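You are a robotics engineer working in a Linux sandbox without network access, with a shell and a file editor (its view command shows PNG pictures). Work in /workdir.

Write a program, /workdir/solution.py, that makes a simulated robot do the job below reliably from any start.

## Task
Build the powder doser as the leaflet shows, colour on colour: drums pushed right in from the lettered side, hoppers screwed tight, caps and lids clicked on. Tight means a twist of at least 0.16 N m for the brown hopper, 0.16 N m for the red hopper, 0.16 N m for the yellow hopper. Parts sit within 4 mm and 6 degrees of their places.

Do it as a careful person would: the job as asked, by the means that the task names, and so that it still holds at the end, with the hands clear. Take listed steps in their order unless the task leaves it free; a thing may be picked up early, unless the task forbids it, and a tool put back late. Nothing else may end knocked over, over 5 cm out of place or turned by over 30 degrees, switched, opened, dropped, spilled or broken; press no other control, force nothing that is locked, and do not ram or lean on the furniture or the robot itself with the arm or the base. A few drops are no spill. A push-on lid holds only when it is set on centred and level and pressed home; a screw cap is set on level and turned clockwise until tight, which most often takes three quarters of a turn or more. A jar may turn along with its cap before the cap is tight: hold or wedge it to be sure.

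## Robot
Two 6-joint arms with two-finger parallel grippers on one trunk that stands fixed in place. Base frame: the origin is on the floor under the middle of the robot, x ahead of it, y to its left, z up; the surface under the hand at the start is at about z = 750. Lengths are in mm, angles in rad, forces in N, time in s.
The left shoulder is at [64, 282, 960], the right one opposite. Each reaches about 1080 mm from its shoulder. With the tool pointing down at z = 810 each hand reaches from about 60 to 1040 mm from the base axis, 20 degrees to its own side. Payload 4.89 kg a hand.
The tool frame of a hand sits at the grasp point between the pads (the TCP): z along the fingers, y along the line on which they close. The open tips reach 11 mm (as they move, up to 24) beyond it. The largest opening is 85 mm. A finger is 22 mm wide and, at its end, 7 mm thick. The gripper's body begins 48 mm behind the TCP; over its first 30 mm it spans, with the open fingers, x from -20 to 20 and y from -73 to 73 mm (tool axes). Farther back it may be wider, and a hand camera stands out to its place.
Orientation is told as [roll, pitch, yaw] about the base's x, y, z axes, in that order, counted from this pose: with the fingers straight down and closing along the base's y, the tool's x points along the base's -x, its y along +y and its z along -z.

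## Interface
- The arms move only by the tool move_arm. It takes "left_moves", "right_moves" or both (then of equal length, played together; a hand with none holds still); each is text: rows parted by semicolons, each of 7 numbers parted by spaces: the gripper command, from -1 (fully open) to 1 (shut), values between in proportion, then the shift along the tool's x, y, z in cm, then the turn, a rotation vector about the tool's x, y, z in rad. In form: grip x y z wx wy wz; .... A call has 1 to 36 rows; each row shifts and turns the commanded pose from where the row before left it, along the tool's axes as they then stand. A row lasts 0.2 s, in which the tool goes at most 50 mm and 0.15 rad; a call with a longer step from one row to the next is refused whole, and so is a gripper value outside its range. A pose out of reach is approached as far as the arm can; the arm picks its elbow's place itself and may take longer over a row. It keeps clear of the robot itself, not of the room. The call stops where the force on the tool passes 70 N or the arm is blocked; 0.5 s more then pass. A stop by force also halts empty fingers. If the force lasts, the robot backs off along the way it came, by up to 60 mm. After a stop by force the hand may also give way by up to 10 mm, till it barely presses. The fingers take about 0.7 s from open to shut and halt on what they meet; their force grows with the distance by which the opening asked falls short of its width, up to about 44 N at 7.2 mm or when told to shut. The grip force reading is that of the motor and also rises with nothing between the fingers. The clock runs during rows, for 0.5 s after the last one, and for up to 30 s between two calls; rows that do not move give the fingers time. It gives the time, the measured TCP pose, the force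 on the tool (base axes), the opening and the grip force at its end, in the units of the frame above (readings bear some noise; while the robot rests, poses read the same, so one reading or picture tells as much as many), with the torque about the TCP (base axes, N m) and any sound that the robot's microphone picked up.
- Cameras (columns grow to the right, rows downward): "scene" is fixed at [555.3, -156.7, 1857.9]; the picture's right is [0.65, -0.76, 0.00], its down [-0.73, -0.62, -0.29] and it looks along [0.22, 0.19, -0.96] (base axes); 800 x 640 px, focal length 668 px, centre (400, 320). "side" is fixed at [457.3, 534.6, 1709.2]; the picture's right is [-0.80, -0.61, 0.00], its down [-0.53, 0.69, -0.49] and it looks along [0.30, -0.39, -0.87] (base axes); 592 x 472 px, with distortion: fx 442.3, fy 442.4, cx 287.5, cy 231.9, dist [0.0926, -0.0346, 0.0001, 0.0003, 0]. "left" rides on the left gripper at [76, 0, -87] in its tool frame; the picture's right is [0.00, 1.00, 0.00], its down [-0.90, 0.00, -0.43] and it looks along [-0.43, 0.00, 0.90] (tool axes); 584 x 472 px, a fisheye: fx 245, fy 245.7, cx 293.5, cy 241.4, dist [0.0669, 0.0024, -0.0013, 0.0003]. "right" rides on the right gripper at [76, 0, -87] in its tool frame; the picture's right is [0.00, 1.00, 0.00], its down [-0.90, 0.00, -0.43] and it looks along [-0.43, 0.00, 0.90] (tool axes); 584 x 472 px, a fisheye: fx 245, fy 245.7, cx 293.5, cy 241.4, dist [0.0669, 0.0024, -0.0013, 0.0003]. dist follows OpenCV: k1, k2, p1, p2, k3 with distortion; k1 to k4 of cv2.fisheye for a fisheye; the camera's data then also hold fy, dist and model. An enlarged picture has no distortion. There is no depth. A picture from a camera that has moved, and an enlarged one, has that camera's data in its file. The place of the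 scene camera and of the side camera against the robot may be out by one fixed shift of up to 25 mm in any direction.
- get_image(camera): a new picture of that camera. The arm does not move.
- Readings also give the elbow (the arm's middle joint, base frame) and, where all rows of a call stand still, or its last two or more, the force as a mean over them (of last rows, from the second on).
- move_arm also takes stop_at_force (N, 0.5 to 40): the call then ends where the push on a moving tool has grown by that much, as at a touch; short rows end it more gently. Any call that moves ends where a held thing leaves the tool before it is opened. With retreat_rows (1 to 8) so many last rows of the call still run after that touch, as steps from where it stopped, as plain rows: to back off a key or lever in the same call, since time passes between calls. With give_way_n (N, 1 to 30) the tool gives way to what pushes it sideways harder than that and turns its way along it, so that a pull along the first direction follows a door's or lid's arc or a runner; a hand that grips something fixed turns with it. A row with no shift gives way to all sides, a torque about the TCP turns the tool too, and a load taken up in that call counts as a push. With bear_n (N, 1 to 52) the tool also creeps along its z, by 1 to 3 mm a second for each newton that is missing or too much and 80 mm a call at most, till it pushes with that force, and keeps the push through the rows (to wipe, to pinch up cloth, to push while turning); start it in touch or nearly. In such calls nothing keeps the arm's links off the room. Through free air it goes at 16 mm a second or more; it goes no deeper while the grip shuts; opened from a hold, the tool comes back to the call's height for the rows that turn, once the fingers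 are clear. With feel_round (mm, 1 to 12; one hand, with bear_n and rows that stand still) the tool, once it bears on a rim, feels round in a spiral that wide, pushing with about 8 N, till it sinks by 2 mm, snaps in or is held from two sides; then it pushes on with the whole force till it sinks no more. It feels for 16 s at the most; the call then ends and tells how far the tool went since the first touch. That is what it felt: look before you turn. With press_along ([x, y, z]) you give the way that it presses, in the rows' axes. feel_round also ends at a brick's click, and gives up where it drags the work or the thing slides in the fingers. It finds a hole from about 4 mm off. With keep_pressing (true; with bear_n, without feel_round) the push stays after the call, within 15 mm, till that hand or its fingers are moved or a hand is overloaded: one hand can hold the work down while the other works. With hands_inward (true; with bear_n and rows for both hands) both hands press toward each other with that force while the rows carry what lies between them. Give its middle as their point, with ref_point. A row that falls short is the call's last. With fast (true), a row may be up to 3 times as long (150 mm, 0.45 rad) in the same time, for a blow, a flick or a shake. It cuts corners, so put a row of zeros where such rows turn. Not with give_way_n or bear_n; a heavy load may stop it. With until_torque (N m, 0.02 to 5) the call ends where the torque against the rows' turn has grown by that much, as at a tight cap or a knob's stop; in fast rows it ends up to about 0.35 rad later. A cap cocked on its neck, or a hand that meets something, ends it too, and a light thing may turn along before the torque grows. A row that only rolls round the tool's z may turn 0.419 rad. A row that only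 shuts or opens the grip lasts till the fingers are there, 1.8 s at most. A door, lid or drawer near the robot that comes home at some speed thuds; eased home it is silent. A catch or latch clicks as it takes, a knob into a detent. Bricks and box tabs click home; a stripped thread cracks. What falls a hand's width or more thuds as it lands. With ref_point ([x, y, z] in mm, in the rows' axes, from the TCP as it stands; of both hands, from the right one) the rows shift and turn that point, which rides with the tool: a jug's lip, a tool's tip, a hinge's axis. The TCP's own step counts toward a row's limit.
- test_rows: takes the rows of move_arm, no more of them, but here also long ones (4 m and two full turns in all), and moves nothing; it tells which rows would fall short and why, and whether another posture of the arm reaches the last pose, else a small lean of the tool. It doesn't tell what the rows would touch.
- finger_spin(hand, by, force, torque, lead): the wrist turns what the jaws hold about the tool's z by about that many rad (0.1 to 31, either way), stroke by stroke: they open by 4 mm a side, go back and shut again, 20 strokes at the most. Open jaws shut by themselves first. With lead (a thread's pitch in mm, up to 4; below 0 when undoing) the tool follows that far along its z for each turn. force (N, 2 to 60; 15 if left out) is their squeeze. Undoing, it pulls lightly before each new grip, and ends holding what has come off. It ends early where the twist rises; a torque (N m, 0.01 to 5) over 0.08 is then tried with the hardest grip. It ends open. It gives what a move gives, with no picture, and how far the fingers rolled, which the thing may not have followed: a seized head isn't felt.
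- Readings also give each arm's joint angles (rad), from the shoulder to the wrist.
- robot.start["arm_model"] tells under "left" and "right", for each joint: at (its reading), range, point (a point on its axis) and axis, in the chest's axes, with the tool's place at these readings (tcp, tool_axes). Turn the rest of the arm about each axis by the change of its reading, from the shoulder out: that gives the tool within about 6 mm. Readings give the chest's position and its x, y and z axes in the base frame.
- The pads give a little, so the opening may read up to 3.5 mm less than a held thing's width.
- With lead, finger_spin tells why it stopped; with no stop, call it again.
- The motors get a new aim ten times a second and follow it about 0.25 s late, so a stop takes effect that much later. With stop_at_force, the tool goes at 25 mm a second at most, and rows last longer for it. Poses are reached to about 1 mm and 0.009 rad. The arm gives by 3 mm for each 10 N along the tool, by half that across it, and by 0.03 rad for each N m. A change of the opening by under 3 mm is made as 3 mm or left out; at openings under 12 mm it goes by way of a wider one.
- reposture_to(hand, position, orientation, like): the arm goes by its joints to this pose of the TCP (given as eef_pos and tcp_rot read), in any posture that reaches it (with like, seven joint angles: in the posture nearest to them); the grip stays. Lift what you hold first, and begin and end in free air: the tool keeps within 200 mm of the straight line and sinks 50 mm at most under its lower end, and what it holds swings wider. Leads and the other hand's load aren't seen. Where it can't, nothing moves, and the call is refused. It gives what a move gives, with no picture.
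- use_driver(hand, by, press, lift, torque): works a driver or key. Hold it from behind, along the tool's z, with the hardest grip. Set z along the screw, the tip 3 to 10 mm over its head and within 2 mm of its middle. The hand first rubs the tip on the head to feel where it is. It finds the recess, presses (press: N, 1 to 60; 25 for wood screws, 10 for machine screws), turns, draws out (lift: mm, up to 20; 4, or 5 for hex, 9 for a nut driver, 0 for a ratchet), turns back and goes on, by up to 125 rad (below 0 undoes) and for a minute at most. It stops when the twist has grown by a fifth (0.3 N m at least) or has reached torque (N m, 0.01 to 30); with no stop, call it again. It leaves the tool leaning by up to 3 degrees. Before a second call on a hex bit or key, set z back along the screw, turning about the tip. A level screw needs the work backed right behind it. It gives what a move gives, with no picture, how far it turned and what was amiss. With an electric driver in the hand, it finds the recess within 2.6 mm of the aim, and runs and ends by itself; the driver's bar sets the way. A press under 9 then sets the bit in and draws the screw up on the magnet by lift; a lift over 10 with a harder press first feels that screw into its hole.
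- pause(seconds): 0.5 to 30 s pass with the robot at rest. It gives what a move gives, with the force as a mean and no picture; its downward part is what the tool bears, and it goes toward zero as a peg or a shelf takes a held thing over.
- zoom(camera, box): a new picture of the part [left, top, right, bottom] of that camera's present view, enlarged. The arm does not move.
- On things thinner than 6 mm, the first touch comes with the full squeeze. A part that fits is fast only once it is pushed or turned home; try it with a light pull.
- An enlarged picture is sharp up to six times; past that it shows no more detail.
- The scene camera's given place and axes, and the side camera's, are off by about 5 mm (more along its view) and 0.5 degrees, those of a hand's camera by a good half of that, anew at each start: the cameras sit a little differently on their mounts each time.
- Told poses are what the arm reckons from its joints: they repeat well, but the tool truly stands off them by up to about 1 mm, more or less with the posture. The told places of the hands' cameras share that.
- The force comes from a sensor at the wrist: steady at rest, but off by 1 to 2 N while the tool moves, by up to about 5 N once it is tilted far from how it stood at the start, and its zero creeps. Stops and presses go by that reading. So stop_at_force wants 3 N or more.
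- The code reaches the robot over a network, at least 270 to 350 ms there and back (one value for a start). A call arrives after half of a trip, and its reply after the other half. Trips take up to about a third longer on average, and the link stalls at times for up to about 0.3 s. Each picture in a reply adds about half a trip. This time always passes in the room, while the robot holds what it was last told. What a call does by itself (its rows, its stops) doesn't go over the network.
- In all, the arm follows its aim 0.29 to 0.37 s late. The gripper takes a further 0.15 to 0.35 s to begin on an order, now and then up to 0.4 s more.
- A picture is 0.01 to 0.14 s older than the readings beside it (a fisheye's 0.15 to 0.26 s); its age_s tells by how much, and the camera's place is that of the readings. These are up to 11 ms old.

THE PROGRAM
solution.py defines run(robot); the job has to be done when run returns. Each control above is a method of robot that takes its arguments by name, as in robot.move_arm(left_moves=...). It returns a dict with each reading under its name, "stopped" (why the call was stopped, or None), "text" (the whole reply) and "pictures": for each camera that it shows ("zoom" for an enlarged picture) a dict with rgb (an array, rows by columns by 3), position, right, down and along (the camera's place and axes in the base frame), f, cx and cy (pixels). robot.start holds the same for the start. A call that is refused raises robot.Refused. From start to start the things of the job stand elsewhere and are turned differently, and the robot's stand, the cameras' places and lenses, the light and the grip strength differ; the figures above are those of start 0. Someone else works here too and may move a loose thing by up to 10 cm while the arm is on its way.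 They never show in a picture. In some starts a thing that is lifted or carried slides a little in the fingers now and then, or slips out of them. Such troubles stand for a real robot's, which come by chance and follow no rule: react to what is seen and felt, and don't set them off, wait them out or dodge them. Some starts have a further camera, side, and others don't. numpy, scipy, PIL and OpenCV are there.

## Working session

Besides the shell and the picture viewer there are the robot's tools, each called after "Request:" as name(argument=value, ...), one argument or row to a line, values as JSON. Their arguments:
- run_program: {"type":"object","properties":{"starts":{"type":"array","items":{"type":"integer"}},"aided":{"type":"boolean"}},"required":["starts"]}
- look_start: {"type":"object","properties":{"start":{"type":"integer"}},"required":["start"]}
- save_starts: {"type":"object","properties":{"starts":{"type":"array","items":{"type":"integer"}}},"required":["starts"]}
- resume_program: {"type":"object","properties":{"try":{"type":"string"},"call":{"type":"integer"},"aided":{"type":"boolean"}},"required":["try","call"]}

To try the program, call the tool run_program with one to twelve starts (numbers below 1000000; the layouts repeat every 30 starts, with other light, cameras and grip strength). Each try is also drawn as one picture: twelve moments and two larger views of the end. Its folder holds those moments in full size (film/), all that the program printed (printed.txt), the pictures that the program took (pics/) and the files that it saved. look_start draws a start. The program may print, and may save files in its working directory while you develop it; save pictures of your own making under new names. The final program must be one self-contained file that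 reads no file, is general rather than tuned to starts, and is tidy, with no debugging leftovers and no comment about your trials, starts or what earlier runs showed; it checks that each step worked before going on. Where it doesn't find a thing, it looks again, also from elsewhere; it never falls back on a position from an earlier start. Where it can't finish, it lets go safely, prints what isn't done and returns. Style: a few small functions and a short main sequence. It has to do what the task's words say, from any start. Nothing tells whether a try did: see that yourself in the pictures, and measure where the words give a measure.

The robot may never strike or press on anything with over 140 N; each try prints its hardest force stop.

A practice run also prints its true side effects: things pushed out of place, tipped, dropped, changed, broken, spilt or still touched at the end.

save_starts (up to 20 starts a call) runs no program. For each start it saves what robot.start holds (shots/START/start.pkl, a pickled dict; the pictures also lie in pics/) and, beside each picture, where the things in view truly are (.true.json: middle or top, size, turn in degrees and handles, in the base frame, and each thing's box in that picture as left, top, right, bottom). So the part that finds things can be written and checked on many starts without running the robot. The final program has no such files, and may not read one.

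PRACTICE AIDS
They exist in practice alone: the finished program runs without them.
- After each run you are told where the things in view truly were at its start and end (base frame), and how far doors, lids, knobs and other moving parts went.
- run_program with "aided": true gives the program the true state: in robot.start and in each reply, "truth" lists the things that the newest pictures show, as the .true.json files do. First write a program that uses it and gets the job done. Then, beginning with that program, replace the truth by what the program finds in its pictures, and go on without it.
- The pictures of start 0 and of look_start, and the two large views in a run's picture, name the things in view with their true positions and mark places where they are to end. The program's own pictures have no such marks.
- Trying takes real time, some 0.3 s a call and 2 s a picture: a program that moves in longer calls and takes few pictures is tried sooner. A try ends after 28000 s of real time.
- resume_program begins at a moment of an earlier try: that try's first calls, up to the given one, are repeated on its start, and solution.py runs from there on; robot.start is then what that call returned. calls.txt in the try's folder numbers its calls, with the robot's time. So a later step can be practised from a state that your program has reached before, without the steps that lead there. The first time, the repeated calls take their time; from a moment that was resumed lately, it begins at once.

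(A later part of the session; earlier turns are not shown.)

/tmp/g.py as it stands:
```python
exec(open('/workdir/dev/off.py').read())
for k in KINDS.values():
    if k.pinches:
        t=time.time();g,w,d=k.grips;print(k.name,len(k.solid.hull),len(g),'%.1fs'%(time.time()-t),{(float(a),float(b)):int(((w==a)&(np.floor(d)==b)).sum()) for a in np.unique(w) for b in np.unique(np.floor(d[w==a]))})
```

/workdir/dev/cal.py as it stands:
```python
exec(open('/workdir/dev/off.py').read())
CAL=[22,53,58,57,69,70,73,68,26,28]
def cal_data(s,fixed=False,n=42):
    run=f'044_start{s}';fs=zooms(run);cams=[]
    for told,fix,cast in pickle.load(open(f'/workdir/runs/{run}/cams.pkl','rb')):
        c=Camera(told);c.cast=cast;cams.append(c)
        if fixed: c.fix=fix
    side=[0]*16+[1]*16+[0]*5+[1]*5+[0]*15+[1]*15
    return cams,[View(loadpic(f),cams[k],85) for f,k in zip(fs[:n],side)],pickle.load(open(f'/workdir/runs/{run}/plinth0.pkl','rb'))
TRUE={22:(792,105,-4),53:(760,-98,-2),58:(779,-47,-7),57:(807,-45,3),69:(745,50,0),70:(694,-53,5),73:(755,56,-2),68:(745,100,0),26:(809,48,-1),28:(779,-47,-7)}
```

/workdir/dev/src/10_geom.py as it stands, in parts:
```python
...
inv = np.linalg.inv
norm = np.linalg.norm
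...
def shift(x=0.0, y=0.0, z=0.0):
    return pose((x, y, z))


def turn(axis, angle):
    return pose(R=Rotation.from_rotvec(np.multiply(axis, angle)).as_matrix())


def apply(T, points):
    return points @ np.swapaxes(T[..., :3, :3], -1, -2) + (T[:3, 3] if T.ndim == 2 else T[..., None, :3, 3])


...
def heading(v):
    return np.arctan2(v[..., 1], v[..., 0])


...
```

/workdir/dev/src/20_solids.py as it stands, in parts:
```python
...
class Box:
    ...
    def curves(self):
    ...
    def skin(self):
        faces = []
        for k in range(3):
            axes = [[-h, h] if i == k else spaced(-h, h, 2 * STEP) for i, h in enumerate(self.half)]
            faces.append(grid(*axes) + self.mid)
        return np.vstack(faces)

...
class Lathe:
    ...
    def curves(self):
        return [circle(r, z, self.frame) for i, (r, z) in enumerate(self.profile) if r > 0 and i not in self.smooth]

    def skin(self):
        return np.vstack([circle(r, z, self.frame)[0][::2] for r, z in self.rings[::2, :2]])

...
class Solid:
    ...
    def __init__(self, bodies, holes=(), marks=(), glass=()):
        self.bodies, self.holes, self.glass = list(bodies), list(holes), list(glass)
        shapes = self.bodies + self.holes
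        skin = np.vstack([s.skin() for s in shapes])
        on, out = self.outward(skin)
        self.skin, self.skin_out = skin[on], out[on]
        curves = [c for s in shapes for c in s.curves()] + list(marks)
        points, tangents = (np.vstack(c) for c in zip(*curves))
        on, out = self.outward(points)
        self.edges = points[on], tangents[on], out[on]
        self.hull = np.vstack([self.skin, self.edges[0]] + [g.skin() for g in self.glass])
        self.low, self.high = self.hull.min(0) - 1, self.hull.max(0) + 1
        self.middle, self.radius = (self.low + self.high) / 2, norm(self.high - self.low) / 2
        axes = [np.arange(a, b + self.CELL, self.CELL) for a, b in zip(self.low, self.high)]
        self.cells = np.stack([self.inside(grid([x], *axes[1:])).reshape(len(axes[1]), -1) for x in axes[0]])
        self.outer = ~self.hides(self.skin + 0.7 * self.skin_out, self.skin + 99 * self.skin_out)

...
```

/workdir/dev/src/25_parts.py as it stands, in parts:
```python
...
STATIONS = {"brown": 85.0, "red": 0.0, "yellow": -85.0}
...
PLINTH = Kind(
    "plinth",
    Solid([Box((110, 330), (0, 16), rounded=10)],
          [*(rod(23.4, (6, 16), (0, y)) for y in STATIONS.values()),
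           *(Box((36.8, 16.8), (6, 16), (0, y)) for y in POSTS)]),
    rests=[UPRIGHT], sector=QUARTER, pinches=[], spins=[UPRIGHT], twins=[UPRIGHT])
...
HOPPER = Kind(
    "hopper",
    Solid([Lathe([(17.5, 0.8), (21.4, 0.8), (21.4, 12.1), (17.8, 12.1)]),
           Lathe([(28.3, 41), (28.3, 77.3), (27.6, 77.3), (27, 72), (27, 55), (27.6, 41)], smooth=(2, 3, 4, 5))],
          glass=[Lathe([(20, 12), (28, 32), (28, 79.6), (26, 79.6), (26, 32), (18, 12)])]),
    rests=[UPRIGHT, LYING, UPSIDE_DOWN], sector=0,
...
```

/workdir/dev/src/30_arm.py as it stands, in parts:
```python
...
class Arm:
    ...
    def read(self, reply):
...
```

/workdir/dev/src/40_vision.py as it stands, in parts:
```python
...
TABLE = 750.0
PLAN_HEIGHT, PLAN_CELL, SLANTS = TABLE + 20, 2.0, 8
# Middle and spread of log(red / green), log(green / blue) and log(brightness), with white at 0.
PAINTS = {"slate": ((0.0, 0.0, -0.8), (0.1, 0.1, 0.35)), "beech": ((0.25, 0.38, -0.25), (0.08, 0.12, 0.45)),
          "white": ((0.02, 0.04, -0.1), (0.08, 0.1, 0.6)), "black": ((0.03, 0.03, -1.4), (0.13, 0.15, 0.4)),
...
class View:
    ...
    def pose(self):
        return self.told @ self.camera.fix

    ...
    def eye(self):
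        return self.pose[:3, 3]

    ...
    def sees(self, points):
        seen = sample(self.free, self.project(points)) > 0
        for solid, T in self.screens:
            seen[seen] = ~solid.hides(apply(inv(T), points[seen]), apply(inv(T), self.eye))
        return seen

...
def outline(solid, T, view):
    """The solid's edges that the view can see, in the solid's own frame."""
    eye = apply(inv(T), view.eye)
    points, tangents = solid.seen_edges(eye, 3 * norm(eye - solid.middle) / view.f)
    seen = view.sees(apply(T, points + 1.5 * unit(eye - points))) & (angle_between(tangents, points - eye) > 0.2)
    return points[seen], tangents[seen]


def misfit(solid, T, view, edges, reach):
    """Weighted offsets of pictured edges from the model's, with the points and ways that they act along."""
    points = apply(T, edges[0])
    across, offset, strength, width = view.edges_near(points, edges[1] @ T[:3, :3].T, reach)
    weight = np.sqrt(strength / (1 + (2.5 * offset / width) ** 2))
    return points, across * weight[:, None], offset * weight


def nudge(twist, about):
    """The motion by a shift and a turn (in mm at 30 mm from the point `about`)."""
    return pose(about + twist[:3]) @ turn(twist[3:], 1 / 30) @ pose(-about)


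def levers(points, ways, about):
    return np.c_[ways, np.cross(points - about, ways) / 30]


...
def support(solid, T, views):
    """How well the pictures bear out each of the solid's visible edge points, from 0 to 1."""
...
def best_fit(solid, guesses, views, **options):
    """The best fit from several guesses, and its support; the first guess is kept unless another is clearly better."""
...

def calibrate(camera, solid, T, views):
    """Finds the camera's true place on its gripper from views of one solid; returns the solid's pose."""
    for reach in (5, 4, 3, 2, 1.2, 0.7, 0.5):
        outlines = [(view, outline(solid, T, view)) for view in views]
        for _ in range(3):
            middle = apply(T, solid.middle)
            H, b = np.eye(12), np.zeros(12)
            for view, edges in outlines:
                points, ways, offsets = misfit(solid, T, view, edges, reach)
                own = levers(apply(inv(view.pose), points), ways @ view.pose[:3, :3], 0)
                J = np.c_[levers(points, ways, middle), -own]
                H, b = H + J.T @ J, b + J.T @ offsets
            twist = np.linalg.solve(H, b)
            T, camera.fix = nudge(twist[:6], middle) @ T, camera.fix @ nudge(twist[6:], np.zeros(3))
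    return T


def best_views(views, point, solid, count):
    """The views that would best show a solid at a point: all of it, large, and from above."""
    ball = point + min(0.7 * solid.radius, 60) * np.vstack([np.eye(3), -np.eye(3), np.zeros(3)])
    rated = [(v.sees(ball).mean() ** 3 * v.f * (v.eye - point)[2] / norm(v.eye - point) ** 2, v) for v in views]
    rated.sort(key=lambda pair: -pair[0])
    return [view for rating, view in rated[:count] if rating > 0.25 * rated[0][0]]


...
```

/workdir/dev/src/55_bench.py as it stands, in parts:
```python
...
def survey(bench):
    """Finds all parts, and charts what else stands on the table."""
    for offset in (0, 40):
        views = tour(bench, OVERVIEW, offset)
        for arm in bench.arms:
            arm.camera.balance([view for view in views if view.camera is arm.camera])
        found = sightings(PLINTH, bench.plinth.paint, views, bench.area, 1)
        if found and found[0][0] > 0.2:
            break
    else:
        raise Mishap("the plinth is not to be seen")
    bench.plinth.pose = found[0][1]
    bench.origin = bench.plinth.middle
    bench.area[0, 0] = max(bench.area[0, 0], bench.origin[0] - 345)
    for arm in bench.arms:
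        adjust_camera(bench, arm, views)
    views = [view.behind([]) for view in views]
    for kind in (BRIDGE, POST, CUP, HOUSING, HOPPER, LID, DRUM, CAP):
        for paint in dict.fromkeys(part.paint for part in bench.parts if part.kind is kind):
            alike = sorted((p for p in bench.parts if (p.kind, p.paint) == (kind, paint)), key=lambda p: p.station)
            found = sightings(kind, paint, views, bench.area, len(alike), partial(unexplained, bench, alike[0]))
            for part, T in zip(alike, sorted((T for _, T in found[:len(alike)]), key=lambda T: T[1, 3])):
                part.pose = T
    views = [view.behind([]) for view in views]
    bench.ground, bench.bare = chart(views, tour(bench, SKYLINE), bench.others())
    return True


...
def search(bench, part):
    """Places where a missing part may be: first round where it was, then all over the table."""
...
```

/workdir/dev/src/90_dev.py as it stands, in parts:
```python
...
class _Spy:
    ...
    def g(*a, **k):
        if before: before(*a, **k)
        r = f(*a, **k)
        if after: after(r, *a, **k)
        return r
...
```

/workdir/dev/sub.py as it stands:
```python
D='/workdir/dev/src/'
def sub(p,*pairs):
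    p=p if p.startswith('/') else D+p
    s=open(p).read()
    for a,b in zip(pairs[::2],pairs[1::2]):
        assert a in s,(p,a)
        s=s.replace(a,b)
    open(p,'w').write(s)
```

```bash
cd /workdir; export OMP_NUM_THREADS=1; python - <<'EOF'
exec(open('/workdir/dev/sub.py').read())
s=open('/workdir/dev/src/40_vision.py').read()
a=s.index('def calibrate(');b=s.index('def best_views(')
s=s[:a]+'''def fit_with_camera(camera, solid, T, views, reaches, stiffness):
    """Moves a solid, and a camera on its gripper, until the solid's edges lie on those in the pictures."""
    ties, moved = np.diag([*np.diag(stiffness), 0, 0, 0, 300, 300, 300]), np.zeros(12)
    for reach in reaches:
        outlines = [(view, outline(solid, T, view)) for view in views]
        for _ in range(3):
            middle = apply(T, solid.middle)
            H, b = ties + np.eye(12), -ties @ moved
            for view, edges in outlines:
                points, ways, offsets = misfit(solid, T, view, edges, reach)
                own = levers(apply(inv(view.pose), points), ways @ view.pose[:3, :3], 0)
                J = np.c_[levers(points, ways, middle), -own]
                H, b = H + J.T @ J, b + J.T @ offsets
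            twist = np.linalg.solve(H, b)
            T, moved = nudge(twist[:6], middle) @ T, moved + twist
            camera.fix = camera.fix @ nudge(twist[6:], np.zeros(3))
    return T


def laid_flat(T):
    return shift(*T[:2, 3], TABLE - 0.5) @ turn(Z, heading(T[:3, 0]))


def calibrate(camera, solid, T, views):
    """Finds the camera's true place on its gripper from views of a solid that lies flat; gives the solid's pose."""
    best = 0, camera.fix, T
    for offset in [0 * X, *[4 * X, 4 * Y, -4 * X, -4 * Y] * 2]:
        camera.fix = best[1] @ pose(offset)
        T = fit_with_camera(camera, solid, laid_flat(best[2]), views, (8, 5, 3, 2, 1.2), FLAT)
        best = max(best, (support(solid, T, views).mean(), camera.fix, T), key=lambda trial: trial[0])
    _, camera.fix, T = best
    return fit_with_camera(camera, solid, T, views, (1.2, 0.7, 0.5), FLAT / 30)


'''+s[b:]
open('/workdir/dev/src/40_vision.py','w').write(s)
sub('40_vision.py','''PLAN_HEIGHT, PLAN_CELL, SLANTS = TABLE + 20, 2.0, 8
''','''PLAN_HEIGHT, PLAN_CELL, SLANTS = TABLE + 20, 2.0, 8
FLAT = np.diag([0, 0, 300, 9000, 9000, 0])  # springs that hold a fit flat on the table
''')
sub('55_bench.py','''    bench.plinth.pose = found[0][1]
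''','''    guesses = [laid_flat(found[0][1]) @ shift(y=y) for y in sorted(STATIONS.values(), key=abs)]
    bench.plinth.pose, _ = best_fit(PLINTH.solid, guesses, views, reaches=(8, 5, 3, 2), stiffness=FLAT)
''')
EOF
cat > /tmp/c3.py <<'EOF'
exec(open('/workdir/dev/cal.py').read())
rng=np.random.default_rng(int(sys.argv[1]))
for s in map(int,sys.argv[2:]):
    cams,views,T0=cal_data(s);x,y,a=TRUE[s];ref=None
    for trial in range(4):
        t=time.time()
        for k,c in enumerate(cams): c.fix=np.eye(4) if ref is None else ref[k]@pose(rng.normal(0,[2.8,2.8,4]),Rotation.from_rotvec(rng.normal(0,.0045,3)).as_matrix())
        T=T0 if ref is None else shift(*rng.normal(0,4,2))@T0
        guesses=[laid_flat(T)@shift(y=y) for y in (0,85,-85)]
        T,_=best_fit(PLINTH.solid,guesses,views[:32],reaches=(8,5,3,2),stiffness=FLAT);out='%d %d rough %s'%(s,trial,(T[:2,3]-(x,y)).round(1))
        for k,c in enumerate(cams):
            vs=[v for v in views if v.camera is c and v.sees(apply(T,PLINTH.solid.hull)).mean()>.3]
            T=calibrate(c,PLINTH.solid,T,vs);out+=' | %.2f %s z%.1f'%(support(PLINTH.solid,T,vs).mean(),c.fix[:3,3].round(1) if ref is None else 'err %.1f'%norm((c.fix-ref[k])[:3,3]),T[2,3])
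        if ref is None: ref=[c.fix for c in cams];pickle.dump((ref,T),open(f'/workdir/runs/044_start{s}/ref.pkl','wb'))
        print(out,'%.0fs'%(time.time()-t),flush=True)
EOF
(python /tmp/c3.py 1 22 53 58 57 69 > /tmp/d1.txt &) ; python /tmp/c3.py 2 70 73 68 26 28; sleep 10; cat /tmp/d1.txt
```

```text
70 0 rough [1.6 1. ] | 0.80 [-0.  -2.4  1.4] z749.9 | 0.74 [-1.1 -1.8  0.2] z749.0 11s
70 1 rough [3.4 0.2] | 0.80 err 0.0 z749.9 | 0.74 err 0.0 z749.1 11s
70 2 rough [ 2.5 -0.3] | 0.80 err 0.0 z749.9 | 0.74 err 0.0 z749.1 11s
70 3 rough [-2.   4.9] | 0.79 err 0.0 z749.9 | 0.74 err 0.0 z749.1 11s
73 0 rough [ 0.3 -1.2] | 0.76 [ 0.9  0.4 -0.3] z749.9 | 0.74 [ 1.   0.1 -4.6] z749.3 11s
73 1 rough [-1.7 -1.6] | 0.76 err 0.0 z749.9 | 0.74 err 0.0 z749.3 12s
73 2 rough [ 3.1 -2.4] | 0.76 err 0.0 z749.9 | 0.74 err 0.0 z749.3 12s
73 3 rough [2.2 0.9] | 0.76 err 0.0 z749.9 | 0.74 err 0.0 z749.3 12s
68 0 rough [2.  2.1] | 0.74 [-0.7 -0.8  1.9] z749.4 | 0.72 [-0.3  1.2 -0.5] z749.8 10s
68 1 rough [-1.3  0.6] | 0.74 err 0.0 z749.4 | 0.72 err 0.0 z749.8 10s
68 2 rough [ 2.4 -0.1] | 0.74 err 0.0 z749.4 | 0.72 err 0.0 z749.8 10s
68 3 rough [-1.4  2.8] | 0.74 err 0.0 z749.4 | 0.72 err 0.0 z749.8 10s
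26 0 rough [ 2.7 -0.3] | 0.78 [ 1.1 -0.8 -7.4] z749.8 | 0.75 [-1.9  2.1 -1.8] z749.7 10s
26 1 rough [-0.  -3.1] | 0.78 err 0.0 z749.8 | 0.75 err 0.0 z749.7 9s
26 2 rough [ 0.9 -5.6] | 0.78 err 0.0 z749.8 | 0.75 err 0.0 z749.7 10s
26 3 rough [0.  0.8] | 0.78 err 0.0 z749.8 | 0.75 err 0.0 z749.7 10s
28 0 rough [1.6 2.2] | 0.75 [-0.6  0.2  2.6] z750.5 | 0.78 [-0.4 -0.8 -4.9] z749.0 10s
28 1 rough [1.2 2. ] | 0.75 err 0.0 z750.5 | 0.78 err 0.0 z749.0 10s
28 2 rough [-1.5  6.9] | 0.75 err 0.0 z750.5 | 0.78 err 0.0 z749.0 9s
28 3 rough [-0.6  2.4] | 0.75 err 0.0 z750.5 | 0.78 err 0.0 z749.0 10s
22 0 rough [-2.8  0.7] | 0.69 [ 3.  -0.   4.6] z748.8 | 0.75 [ 2.2 -3.4 -0.3] z750.2 11s
22 1 rough [-1.8  0.6] | 0.69 err 0.0 z748.8 | 0.75 err 0.0 z750.2 11s
22 2 rough [ 0.5 -2.4] | 0.69 err 0.0 z748.8 | 0.75 err 0.0 z750.2 11s
22 3 rough [-3.7  0.8] | 0.69 err 0.0 z748.8 | 0.74 err 0.2 z750.1 11s
53 0 rough [ 8.3 -0.1] | 0.78 [-2.  -0.4  0.3] z749.9 | 0.75 [-0.4 -3.8 -0.2] z749.3 11s
53 1 rough [5.7 0.4] | 0.78 err 0.0 z749.9 | 0.75 err 0.0 z749.3 11s
53 2 rough [-0.1 -2.5] | 0.78 err 0.0 z749.9 | 0.75 err 0.0 z749.3 11s
53 3 rough [-1.8  0.1] | 0.78 err 0.0 z749.9 | 0.75 err 0.0 z749.3 11s
58 0 rough [-0.2  4. ] | 0.74 [-1.8  1.4  4. ] z749.9 | 0.71 [-4.6  0.8  3.6] z749.7 10s
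58 1 rough [1.3 2.7] | 0.73 err 0.1 z749.9 | 0.71 err 0.0 z749.7 10s
58 2 rough [0.7 6.4] | 0.73 err 0.1 z749.9 | 0.71 err 0.0 z749.7 10s
58 3 rough [ 6.5 -3.6] | 0.74 err 0.0 z749.9 | 0.71 err 0.0 z749.7 10s
57 0 rough [0.6 0.3] | 0.74 [-0.5  1.9 -0.7] z749.4 | 0.72 [ 0.7  1.  -6.1] z748.6 10s
57 1 rough [ 2.3 -2.2] | 0.74 err 0.0 z749.4 | 0.72 err 0.0 z748.6 10s
57 2 rough [ 4.1 -0.8] | 0.74 err 0.0 z749.4 | 0.72 err 0.0 z748.6 10s
57 3 rough [4.9 0.9] | 0.74 err 0.0 z749.4 | 0.72 err 0.0 z748.6 11s
69 0 rough [-1.1 -6.3] | 0.77 [ 3.9 -0.4 -0.5] z748.7 | 0.74 [-2.1  1.1 -4.9] z749.2 11s
69 1 rough [-0.7 -2.8] | 0.77 err 0.0 z748.7 | 0.74 err 0.0 z749.2 10s
69 2 rough [-0.7 -8.6] | 0.77 err 0.0 z748.7 | 0.74 err 0.0 z749.2 10s
69 3 rough [ 0.4 -5.5] | 0.77 err 0.0 z748.7 | 0.74 err 0.0 z749.2 10s
```

```bash
cd /workdir; export OMP_NUM_THREADS=1; cat > /tmp/g2.py <<'EOF'
exec(open('/workdir/dev/off.py').read())
h=HOPPER.solid.hull;print(h[:,2].min(),np.unique(h[:,2].round(1))[-6:],HOPPER.solid.middle)
EOF
python /tmp/g2.py; sed -n 1,59p dev/src/20_solids.py; cat dev/src/45_stereo.py
```

```text
0.8 [72.9 74.6 76.3 76.4 77.3 78.6] [-0.01  0.   39.7 ]
# ---------------------------------------------------------------- solid models

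STEP = 2.0


def line(a, b):
    a, b = np.array(a, float), np.array(b, float)
    t = spaced(0, 1, STEP / norm(b - a))
    return a + t[:, None] * (b - a), np.tile(unit(b - a), (len(t), 1))


def loop(*corners):
    return [line(a, b) for a, b in zip(corners, corners[1:] + corners[:1])]


def circle(r, z, frame=np.eye(4)):
    a = spaced(0, 2 * np.pi, STEP / r)
    points = np.c_[r * np.cos(a), r * np.sin(a), np.full(len(a), z)]
    return apply(frame, points), np.c_[-np.sin(a), np.cos(a), 0 * a] @ frame[:3, :3].T


class Box:
    """A block centred on x, y; its upright edges may be rounded."""

    def __init__(self, size, z, at=(0, 0), rounded=0.0):
        self.half = np.array([size[0], size[1], z[1] - z[0]]) / 2
        self.mid = np.array([*at, (z[0] + z[1]) / 2])
        self.rounded = rounded

    def inside(self, p):
        d = np.abs(p - self.mid) - self.half
        corner = np.maximum(d[..., :2] + self.rounded, 0)
        return (d.max(-1) <= 0) & (np.sum(corner ** 2, -1) <= self.rounded ** 2)

    def curves(self):
        found = []
        for k in range(2 if self.rounded > 2 else 3):
            along = np.eye(3)[k] * (self.half[k] - self.rounded)
            for signs in grid([-1, 1], [-1, 1]):
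                middle = self.half * np.insert(signs, k, 0)
                if k == 2:
                    middle -= np.sign(middle) * 0.3 * self.rounded
                found.append(line(self.mid + middle - along, self.mid + middle + along))
        return found

    def skin(self):
        faces = []
        for k in range(3):
            axes = [[-h, h] if i == k else spaced(-h, h, 2 * STEP) for i, h in enumerate(self.half)]
            faces.append(grid(*axes) + self.mid)
        return np.vstack(faces)

    def limbs(self, eye):
        return []


class Lathe:
    """A body of revolution, from its closed (radius, height) profile."""

def grain(view):
    """A small copy of a view that keeps only its local contrast, and the power of that."""
    small = cv2.resize(view.image, None, fx=0.25, fy=0.25, interpolation=cv2.INTER_AREA) / view.white
    logs = np.log(small + 0.15).astype(np.float32)
    detail = logs - cv2.GaussianBlur(logs, (0, 0), 2.0)
    power = cv2.blur(np.sum(detail ** 2, -1), (5, 5)) + 0.0008
    return np.dstack([detail, power]) * cv2.erode(view.free, np.ones((17, 17)), borderValue=1)[2::4, 2::4, None]


def sweep(view, others, grains):
    """For each pixel of a view's grain, the height at which the other views agree with it; 0 where that is unclear."""
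    def lens(v, z):
        K = np.array([[v.f, 0, v.centre[0] - 1.5], [0, v.f, v.centre[1] - 1.5], [0, 0, 4]])
        return K @ inv(v.pose)[:3] @ np.array([[1, 0, 0], [0, 1, 0], [0, 0, z], [0, 0, 1]])

    own, heights, scores = grains[view], np.arange(TABLE - 30, TABLE + 280, 5.0), []
    for z in heights:
        seen = [cv2.warpPerspective(grains[v], lens(view, z) @ inv(lens(v, z)), own.shape[1::-1]) for v in others]
        alike = [cv2.blur(cv2.transform(own * s, np.array([[2.0, 2, 2, 0]])), (5, 5)) / (own + s + 1e-4)[..., 3]
                 for s in seen]
        scores.append(np.sort(alike, 0)[-3:].mean(0))
    scores = np.array(scores)
    level, best = scores.argmax(0), scores.max(0)
    rival = np.where(np.abs(np.arange(len(heights))[:, None, None] - level) > 3, scores, 0).max(0)
    slope = sum(np.sum(np.gradient(own[..., :3], axis=k) ** 2, -1) for k in (0, 1))
    return heights[level] * ((best > 0.4) & (best > rival + 0.1) & (slope > cv2.blur(slope, (5, 5))))


def cloud_of(view, heights):
    rows, columns = np.nonzero(heights)
    rays = np.c_[(np.c_[columns, rows] * 4 + 1.5 - view.centre) / view.f, np.ones(len(rows))] @ view.pose[:3, :3].T
    return view.eye + rays * ((heights[rows, columns] - view.eye[2]) / rays[:, 2])[:, None]


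def sees_past(view, heights, points):
    """Which points lie in front of what a view has found there."""
    found = np.pad(cv2.dilate(heights, np.ones((5, 5))), 1)
    columns, rows = np.clip(np.rint((view.project(points) + 2.5) / 4), 0, np.subtract(found.shape[::-1], 1)).T
    height = found[rows.astype(int), columns.astype(int)]
    return (height > 0) & (height < points[:, 2] - 15)


def stereo(views, known, quorum):
    """Points on whatever stands on the table, apart from the known points, where so many views agree on some of it."""
    grains = {view: grain(view) for view in views}
    sweeps = {view: sweep(view, sorted(views, key=lambda v: norm(v.eye - view.eye))[1:6], grains) for view in views}
    clouds = [cloud_of(*swept) for swept in sweeps.items()]
    points, flat = np.vstack(clouds), [1, 1, 0.4]
    votes = sum(np.isfinite(cKDTree(cloud).query(points, distance_upper_bound=6)[0]) for cloud in clouds if len(cloud))
    vetoes = sum(sees_past(*swept, points) for swept in sweeps.items())
    unknown = cKDTree(known * flat).query(points * flat, distance_upper_bound=9)[0] > 8
    backed = np.isfinite(cKDTree(points[votes >= quorum]).query(points, distance_upper_bound=15)[0])
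    points = points[(votes >= np.maximum(vetoes, 2)) & unknown & backed]
    tree = cKDTree(points)
    near, far = (tree.query_ball_point(points, radius, return_length=True) for radius in (8, 25))
    return points[(near >= 6) & (far >= 50)]
```

```bash
cd /workdir; export OMP_NUM_THREADS=1; python - <<'EOF'
exec(open('/workdir/dev/sub.py').read())
sub('20_solids.py','''        self.hull = np.vstack([self.skin, self.edges[0]] + [g.skin() for g in self.glass])
''','''        rims = [curve[0] for g in self.glass for curve in g.curves()]
        self.hull = np.vstack([self.skin, self.edges[0], *rims, *(g.skin() for g in self.glass)])
''')
EOF
python /tmp/g.py | grep hopper; python - <<'EOF'
import glob,re
for f in sorted(glob.glob('/workdir/runs/0[234]*/log.txt')):
    L=open(f).read().split('\n');t0=None
    for i,l in enumerate(L):
        if ' clasp ' in l and 'bridge gap 5' not in l or ' lifted ' in l: t0=l.split()[0];c=l
        if 'MISHAP' in l and 'slipped out' in l:
            ex=[x for x in L[i:i+60] if 'examine' in x and l.split('the ')[1].split(' slipped')[0] in x][:3]
            print(f.split('/')[3],l.split('MISHAP')[1][:32],'dt',int(l.split()[0])-int(t0),'prev:',L[i-2].split(None,3)[3][:22],'|',[re.search(r'r[\d.]+ n\d \[[^\]]*\]',x)[0] for x in ex])
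EOF
```

```text
hopper 3519 664 0.3s {(56.4, 0.0): 126, (56.4, 1.0): 48, (56.4, 3.0): 250, (56.4, 4.0): 96, (78.8, 2.0): 48, (78.8, 5.0): 96}
024_start14  the bridge slipped out of the f dt 153 prev: cost join 0.1 | ['r0.05 n2 [563.3  49.6 879.7]', 'r0.56 n2 [470.7  50.5 749.7]', 'r0.55 n2 [473.4   0.9 749.8]']
027_start12  the upright slipped out of the  dt 2 prev: clasp left upright gap | ['r0.27 n2 [904.  265.9 795. ]', 'r0.54 n2 [904.  265.7 770.2]', 'r0.65 n2 [791.2 190.  766.2]']
027_start13  the drum slipped out of the fin dt 5 prev: cost join 0.8 | ['r0.15 n2 [631.1  72.2 897.7]', 'r0.69 n2 [668.4  67.6 766.8]', 'r0.68 n2 [486.3 109.  762.7]']
027_start13  the drum slipped out of the fin dt 5 prev: cost join 0.9 | ['r0.16 n2 [645.6 -42.8 907.1]', 'r0.63 n4 [534.4 -42.2 762.4]', 'r0.52 n2 [721.6 -29.7 866.4]']
027_start14  the bridge slipped out of the f dt 72 prev: cost join 0.1 | ['r0.15 n2 [648.4  51.1 896.1]', 'r0.38 n2 [782.6  53.3 751.3]', 'r0.34 n2 [783.7  72.7 748.9]']
033_start0  the red housing slipped out of  dt 5 prev: outlook [0. 0. 0.] lea | ['r0.05 n2 [732.5 -25.6 881. ]', 'r0.67 n2 [ 561.1 -125.5  769.5]', 'r0.48 n4 [558.2 -48.  763.2]']
033_start0  the brown housing slipped out o dt 2 prev: clasp left brown housi | ['r0.49 n4 [579.6 150.5 765.8]', 'r0.59 n4 [579.9 151.  764.5]', 'r0.68 n2 [819.5 138.2 851.6]']
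033_start0  the drum slipped out of the fin dt 2 prev: clasp right drum gap 2 | ['r0.33 n2 [ 737.4 -294.3  780.6]', 'r0.63 n2 [ 720.4 -295.1  771.8]', 'r0.58 n2 [784.8 -32.3 865.6]']
033_start3  the red housing slipped out of  dt 5 prev: outlook [0. 0. 0.] lea | ['r0.22 n2 [ 762.  -185.4  907.8]', 'r0.68 n2 [ 779.5 -242.4  773.5]', 'r0.71 n2 [767.1   6.2 851.4]']
033_start8  the yellow hopper slipped out o dt 1 prev: clasp right yellow hop | ['r0.35 n2 [ 702.9 -414.   815.1]', 'r0.74 n2 [ 738.6 -409.2  771.6]', 'r0.70 n2 [743.5  15.1 890.5]']
033_start8  the brown lid slipped out of th dt 6 prev: outlook [0. 0. 0.] lea | ['r0.08 n2 [701.4 345.9 959.5]', 'r0.71 n2 [779.8 281.5 771.9]', 'r0.76 n2 [779.5 281.7 772. ]']
034_start10  the bridge slipped out of the f dt 47 prev: clasp right bridge gap | ['r0.73 n2 [810.3 -48.8 749.3]', 'r0.69 n2 [694.7 -52.  834.8]']
034_start10  the drum slipped out of the fin dt 2 prev: outlook [150.   0.  70 | ['r0.22 n2 [ 726.9 -177.7  910.5]', 'r0.65 n4 [ 671.4 -232.4  763. ]', 'r0.71 n4 [ 671.3 -232.7  762.7]']
034_start11  the brown hopper slipped out of dt 3 prev: outlook [0. 0. 0.] lea | ['r0.03 n2 [607.  101.2 884.4]', 'r0.92 n2 [534.6 -66.3 777.6]', 'r0.94 n2 [720.1 186.6 889.8]']
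034_start16  the red lid slipped out of the  dt 3 prev: outlook [0. 0. 0.] lea | ['r0.06 n2 [741.4 353.9 909.7]', 'r0.68 n2 [747.4 362.4 765.3]', 'r0.78 n2 [742.4  48.4 965.3]']
034_start6  the brown housing slipped out o dt 4 prev: outlook [0. 0. 0.] lea | ['r0.17 n2 [715.  213.9 906.3]', 'r0.57 n3 [728.  249.5 781.2]', 'r0.68 n2 [749.8  78.1 850.2]']
034_start6  the yellow housing slipped out  dt 2 prev: outlook [0. 0. 0.] lea | ['r0.24 n2 [ 651.2 -138.7  865.1]', 'r0.60 n2 [ 647.2 -121.   766.5]', 'r0.63 n2 [746.  -92.4 850.5]']
041_start39  the cap slipped out of the fing dt 2 prev: clasp right cap gap 22 | ['r0.72 n2 [ 895.2 -271.1  762. ]', 'r0.82 n2 [497.5 -54.6 761.1]', 'r0.79 n2 [743.9 -94.8 852.7]']
041_start39  the red housing slipped out of  dt 6 prev: move_arm {} stopped in | ['r0.09 n2 [701.2  30.6 888.2]', 'r0.19 n2 [929.7 -82.4 797.5]', 'r0.10 n2 [695.    9.8 901.1]']
041_start44  the brown hopper slipped out of dt 4 prev: cost set_down 0.0 | ['r0.13 n2 [884.7 423.2 927.3]', 'r0.91 n2 [844.5 293.4 781.4]', 'r0.80 n2 [844.7 293.5 781.6]']
042_start24  the drum slipped out of the fin dt 2 prev: refit drum True r0.78  | ['r0.74 n3 [ 628.  -338.9  774.8]', 'r0.71 n2 [711.  -85.8 867. ]', 'r0.73 n2 [723.7 -86.2 867.6]']
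042_start27  the yellow housing slipped out  dt 7 prev: outlook [0. 0. 0.] lea | ['r0.18 n2 [ 718.2 -235.7  827.5]', 'r0.63 n3 [ 731.9 -258.8  781.8]', 'r0.66 n2 [631.9 -47.3 771.2]']
042_start27  the yellow housing slipped out  dt 4 prev: clasp right yellow hou | ['r0.64 n2 [630.8 -49.7 771.2]', 'r0.65 n2 [632.2 -46.6 771.2]', 'r0.65 n2 [632.2 -46.7 771.1]']
043_start51  the drum slipped out of the fin dt 4 prev: outlook [150.   0.  70 | ['r0.27 n3 [827.6  24.4 984.9]', 'r0.76 n4 [813.1  89.  770.3]', 'r0.75 n4 [813.   89.1 770.5]']
043_start51  the brown hopper slipped out of dt 7 prev: cost set_down 0.3 | ['r0.02 n2 [486.5  26.9 799.2]', 'r1.03 n2 [497.9  35.6 778.6]', 'r0.93 n2 [770.4  -9.2 889.1]']
043_start68  the upright slipped out of the  dt 2 prev: outlook [0. 0. 0.] lea | ['r0.34 n2 [798.3 238.3 757.1]', 'r0.65 n2 [812.3 275.2 767.5]', 'r0.67 n2 [812.6 275.4 767.4]']
043_start70  the bridge slipped out of the f dt 3 prev: outlook [-75.   0.   0 | ['r0.26 n2 [691.4 -53.6 882.3]', 'r0.80 n2 [800.  -51.3 748.9]', 'r0.71 n2 [691.8 -54.7 835.4]']
043_start70  the yellow housing slipped out  dt 5 prev: outlook [0. 0. 0.] lea | ['r0.06 n2 [ 746.3 -201.5  922.5]', 'r0.69 n2 [ 800.2 -277.8  781.2]', 'r0.68 n2 [ 697.9 -139.1  849.6]']
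```

```bash
cd /workdir; wc -l dev/src/*.py; cat dev/src/70_task.py
```

```text
    90 dev/src/10_geom.py
   176 dev/src/20_solids.py
   243 dev/src/25_parts.py
   221 dev/src/30_arm.py
   409 dev/src/40_vision.py
    58 dev/src/45_stereo.py
    78 dev/src/50_map.py
   338 dev/src/55_bench.py
   267 dev/src/60_handling.py
   127 dev/src/65_finish.py
    87 dev/src/70_task.py
    74 dev/src/90_dev.py
  2168 total
# ---------------------------------------------------------------- the job


def free_hands(bench):
    """Lets go of the bridge and sets down what is held; after a mishap, draws back from whatever was touched."""
    for arm in sorted(bench.arms, key=lambda arm: not arm.staying):
        if arm.load and bench.troubles > 3:
            arm.feel(shift(z=TABLE - arm.pose[2, 3]) @ arm.pose, 5, step=3)
            let_go(arm)
        elif arm.load:
            if arm.load.engaged:
                lift(bench, arm)
            weigh_up(arm, arm.picture(arm.load.hull))
            set_down(bench, arm)
        elif arm.staying or (bench.troubles and stride(arm.pose, arm.rest) > 30):
            let_go(arm)
    bench.troubles = 0


def attempt(bench, step, *arguments):
    """Frees the hands and does a step; true if the step leaves nothing to do."""
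    try:
        free_hands(bench)
        return step(bench, *arguments)
    except (Mishap, bench.refusal, ValueError, IndexError, cv2.error) as mishap:
        print(f"Mishap: {mishap}")
        bench.troubles += 1
        return False


def persist(tries, bench, step, *arguments):
    return any(attempt(bench, step, *arguments) for _ in range(tries))


def make_room(bench):
    for part in (bench.plinth, bench.bridge):
        persist(4, bench, draw_near, part)


def advance(bench, part):
    """Looks at a part and takes it one step nearer its seat; true once it is seen to be home."""
    for other in bench.parts:
        if other.built and other.doubted and (other is part.host or other.kind is CAP):
            relocate(bench, other)
    if not part.host.built:
        return False
    locate(bench, part)
    if part.home:
        return True
    if part.built and part.kind.proud:
        drive_home(bench, part)
    else:
        join(bench, fetch(bench, part))
    return False


def reopen(bench, *kinds):
    """Has all parts of these kinds checked once more."""
    for part in bench.parts:
        part.done = part.done and part.kind not in kinds


def assemble(bench):
    """Works at the first part that is not done, till none is left or one cannot be set in."""
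    while todo := [part for part in bench.parts if not part.done and (part.tries or not part.built)]:
        part = todo[0]
        if not part.tries:
            return
        part.done = attempt(bench, advance, part)
        part.tries -= not part.done
        bench.refusals *= not part.done
        if bench.plinth.doubted and not bench.guests(bench.plinth):
            make_room(bench)
        if bench.troubles and not bench.bridge.built:  # they may have been knocked, and the bridge will cover them
            reopen(bench, CUP, POST)
        if bench.parts[-1].fast and not part.done:  # drums creep out as the doser is shaken
            reopen(bench, DRUM)


def run(robot):
    bench = Bench(robot)
    if persist(2, bench, survey):
        make_room(bench)
        assemble(bench)
    persist(6, bench, withdraw)
    undone = [str(part) for part in bench.parts if not part.finished]
    print("Not done: " + ", ".join(undone) if undone else "The doser is built.")
```

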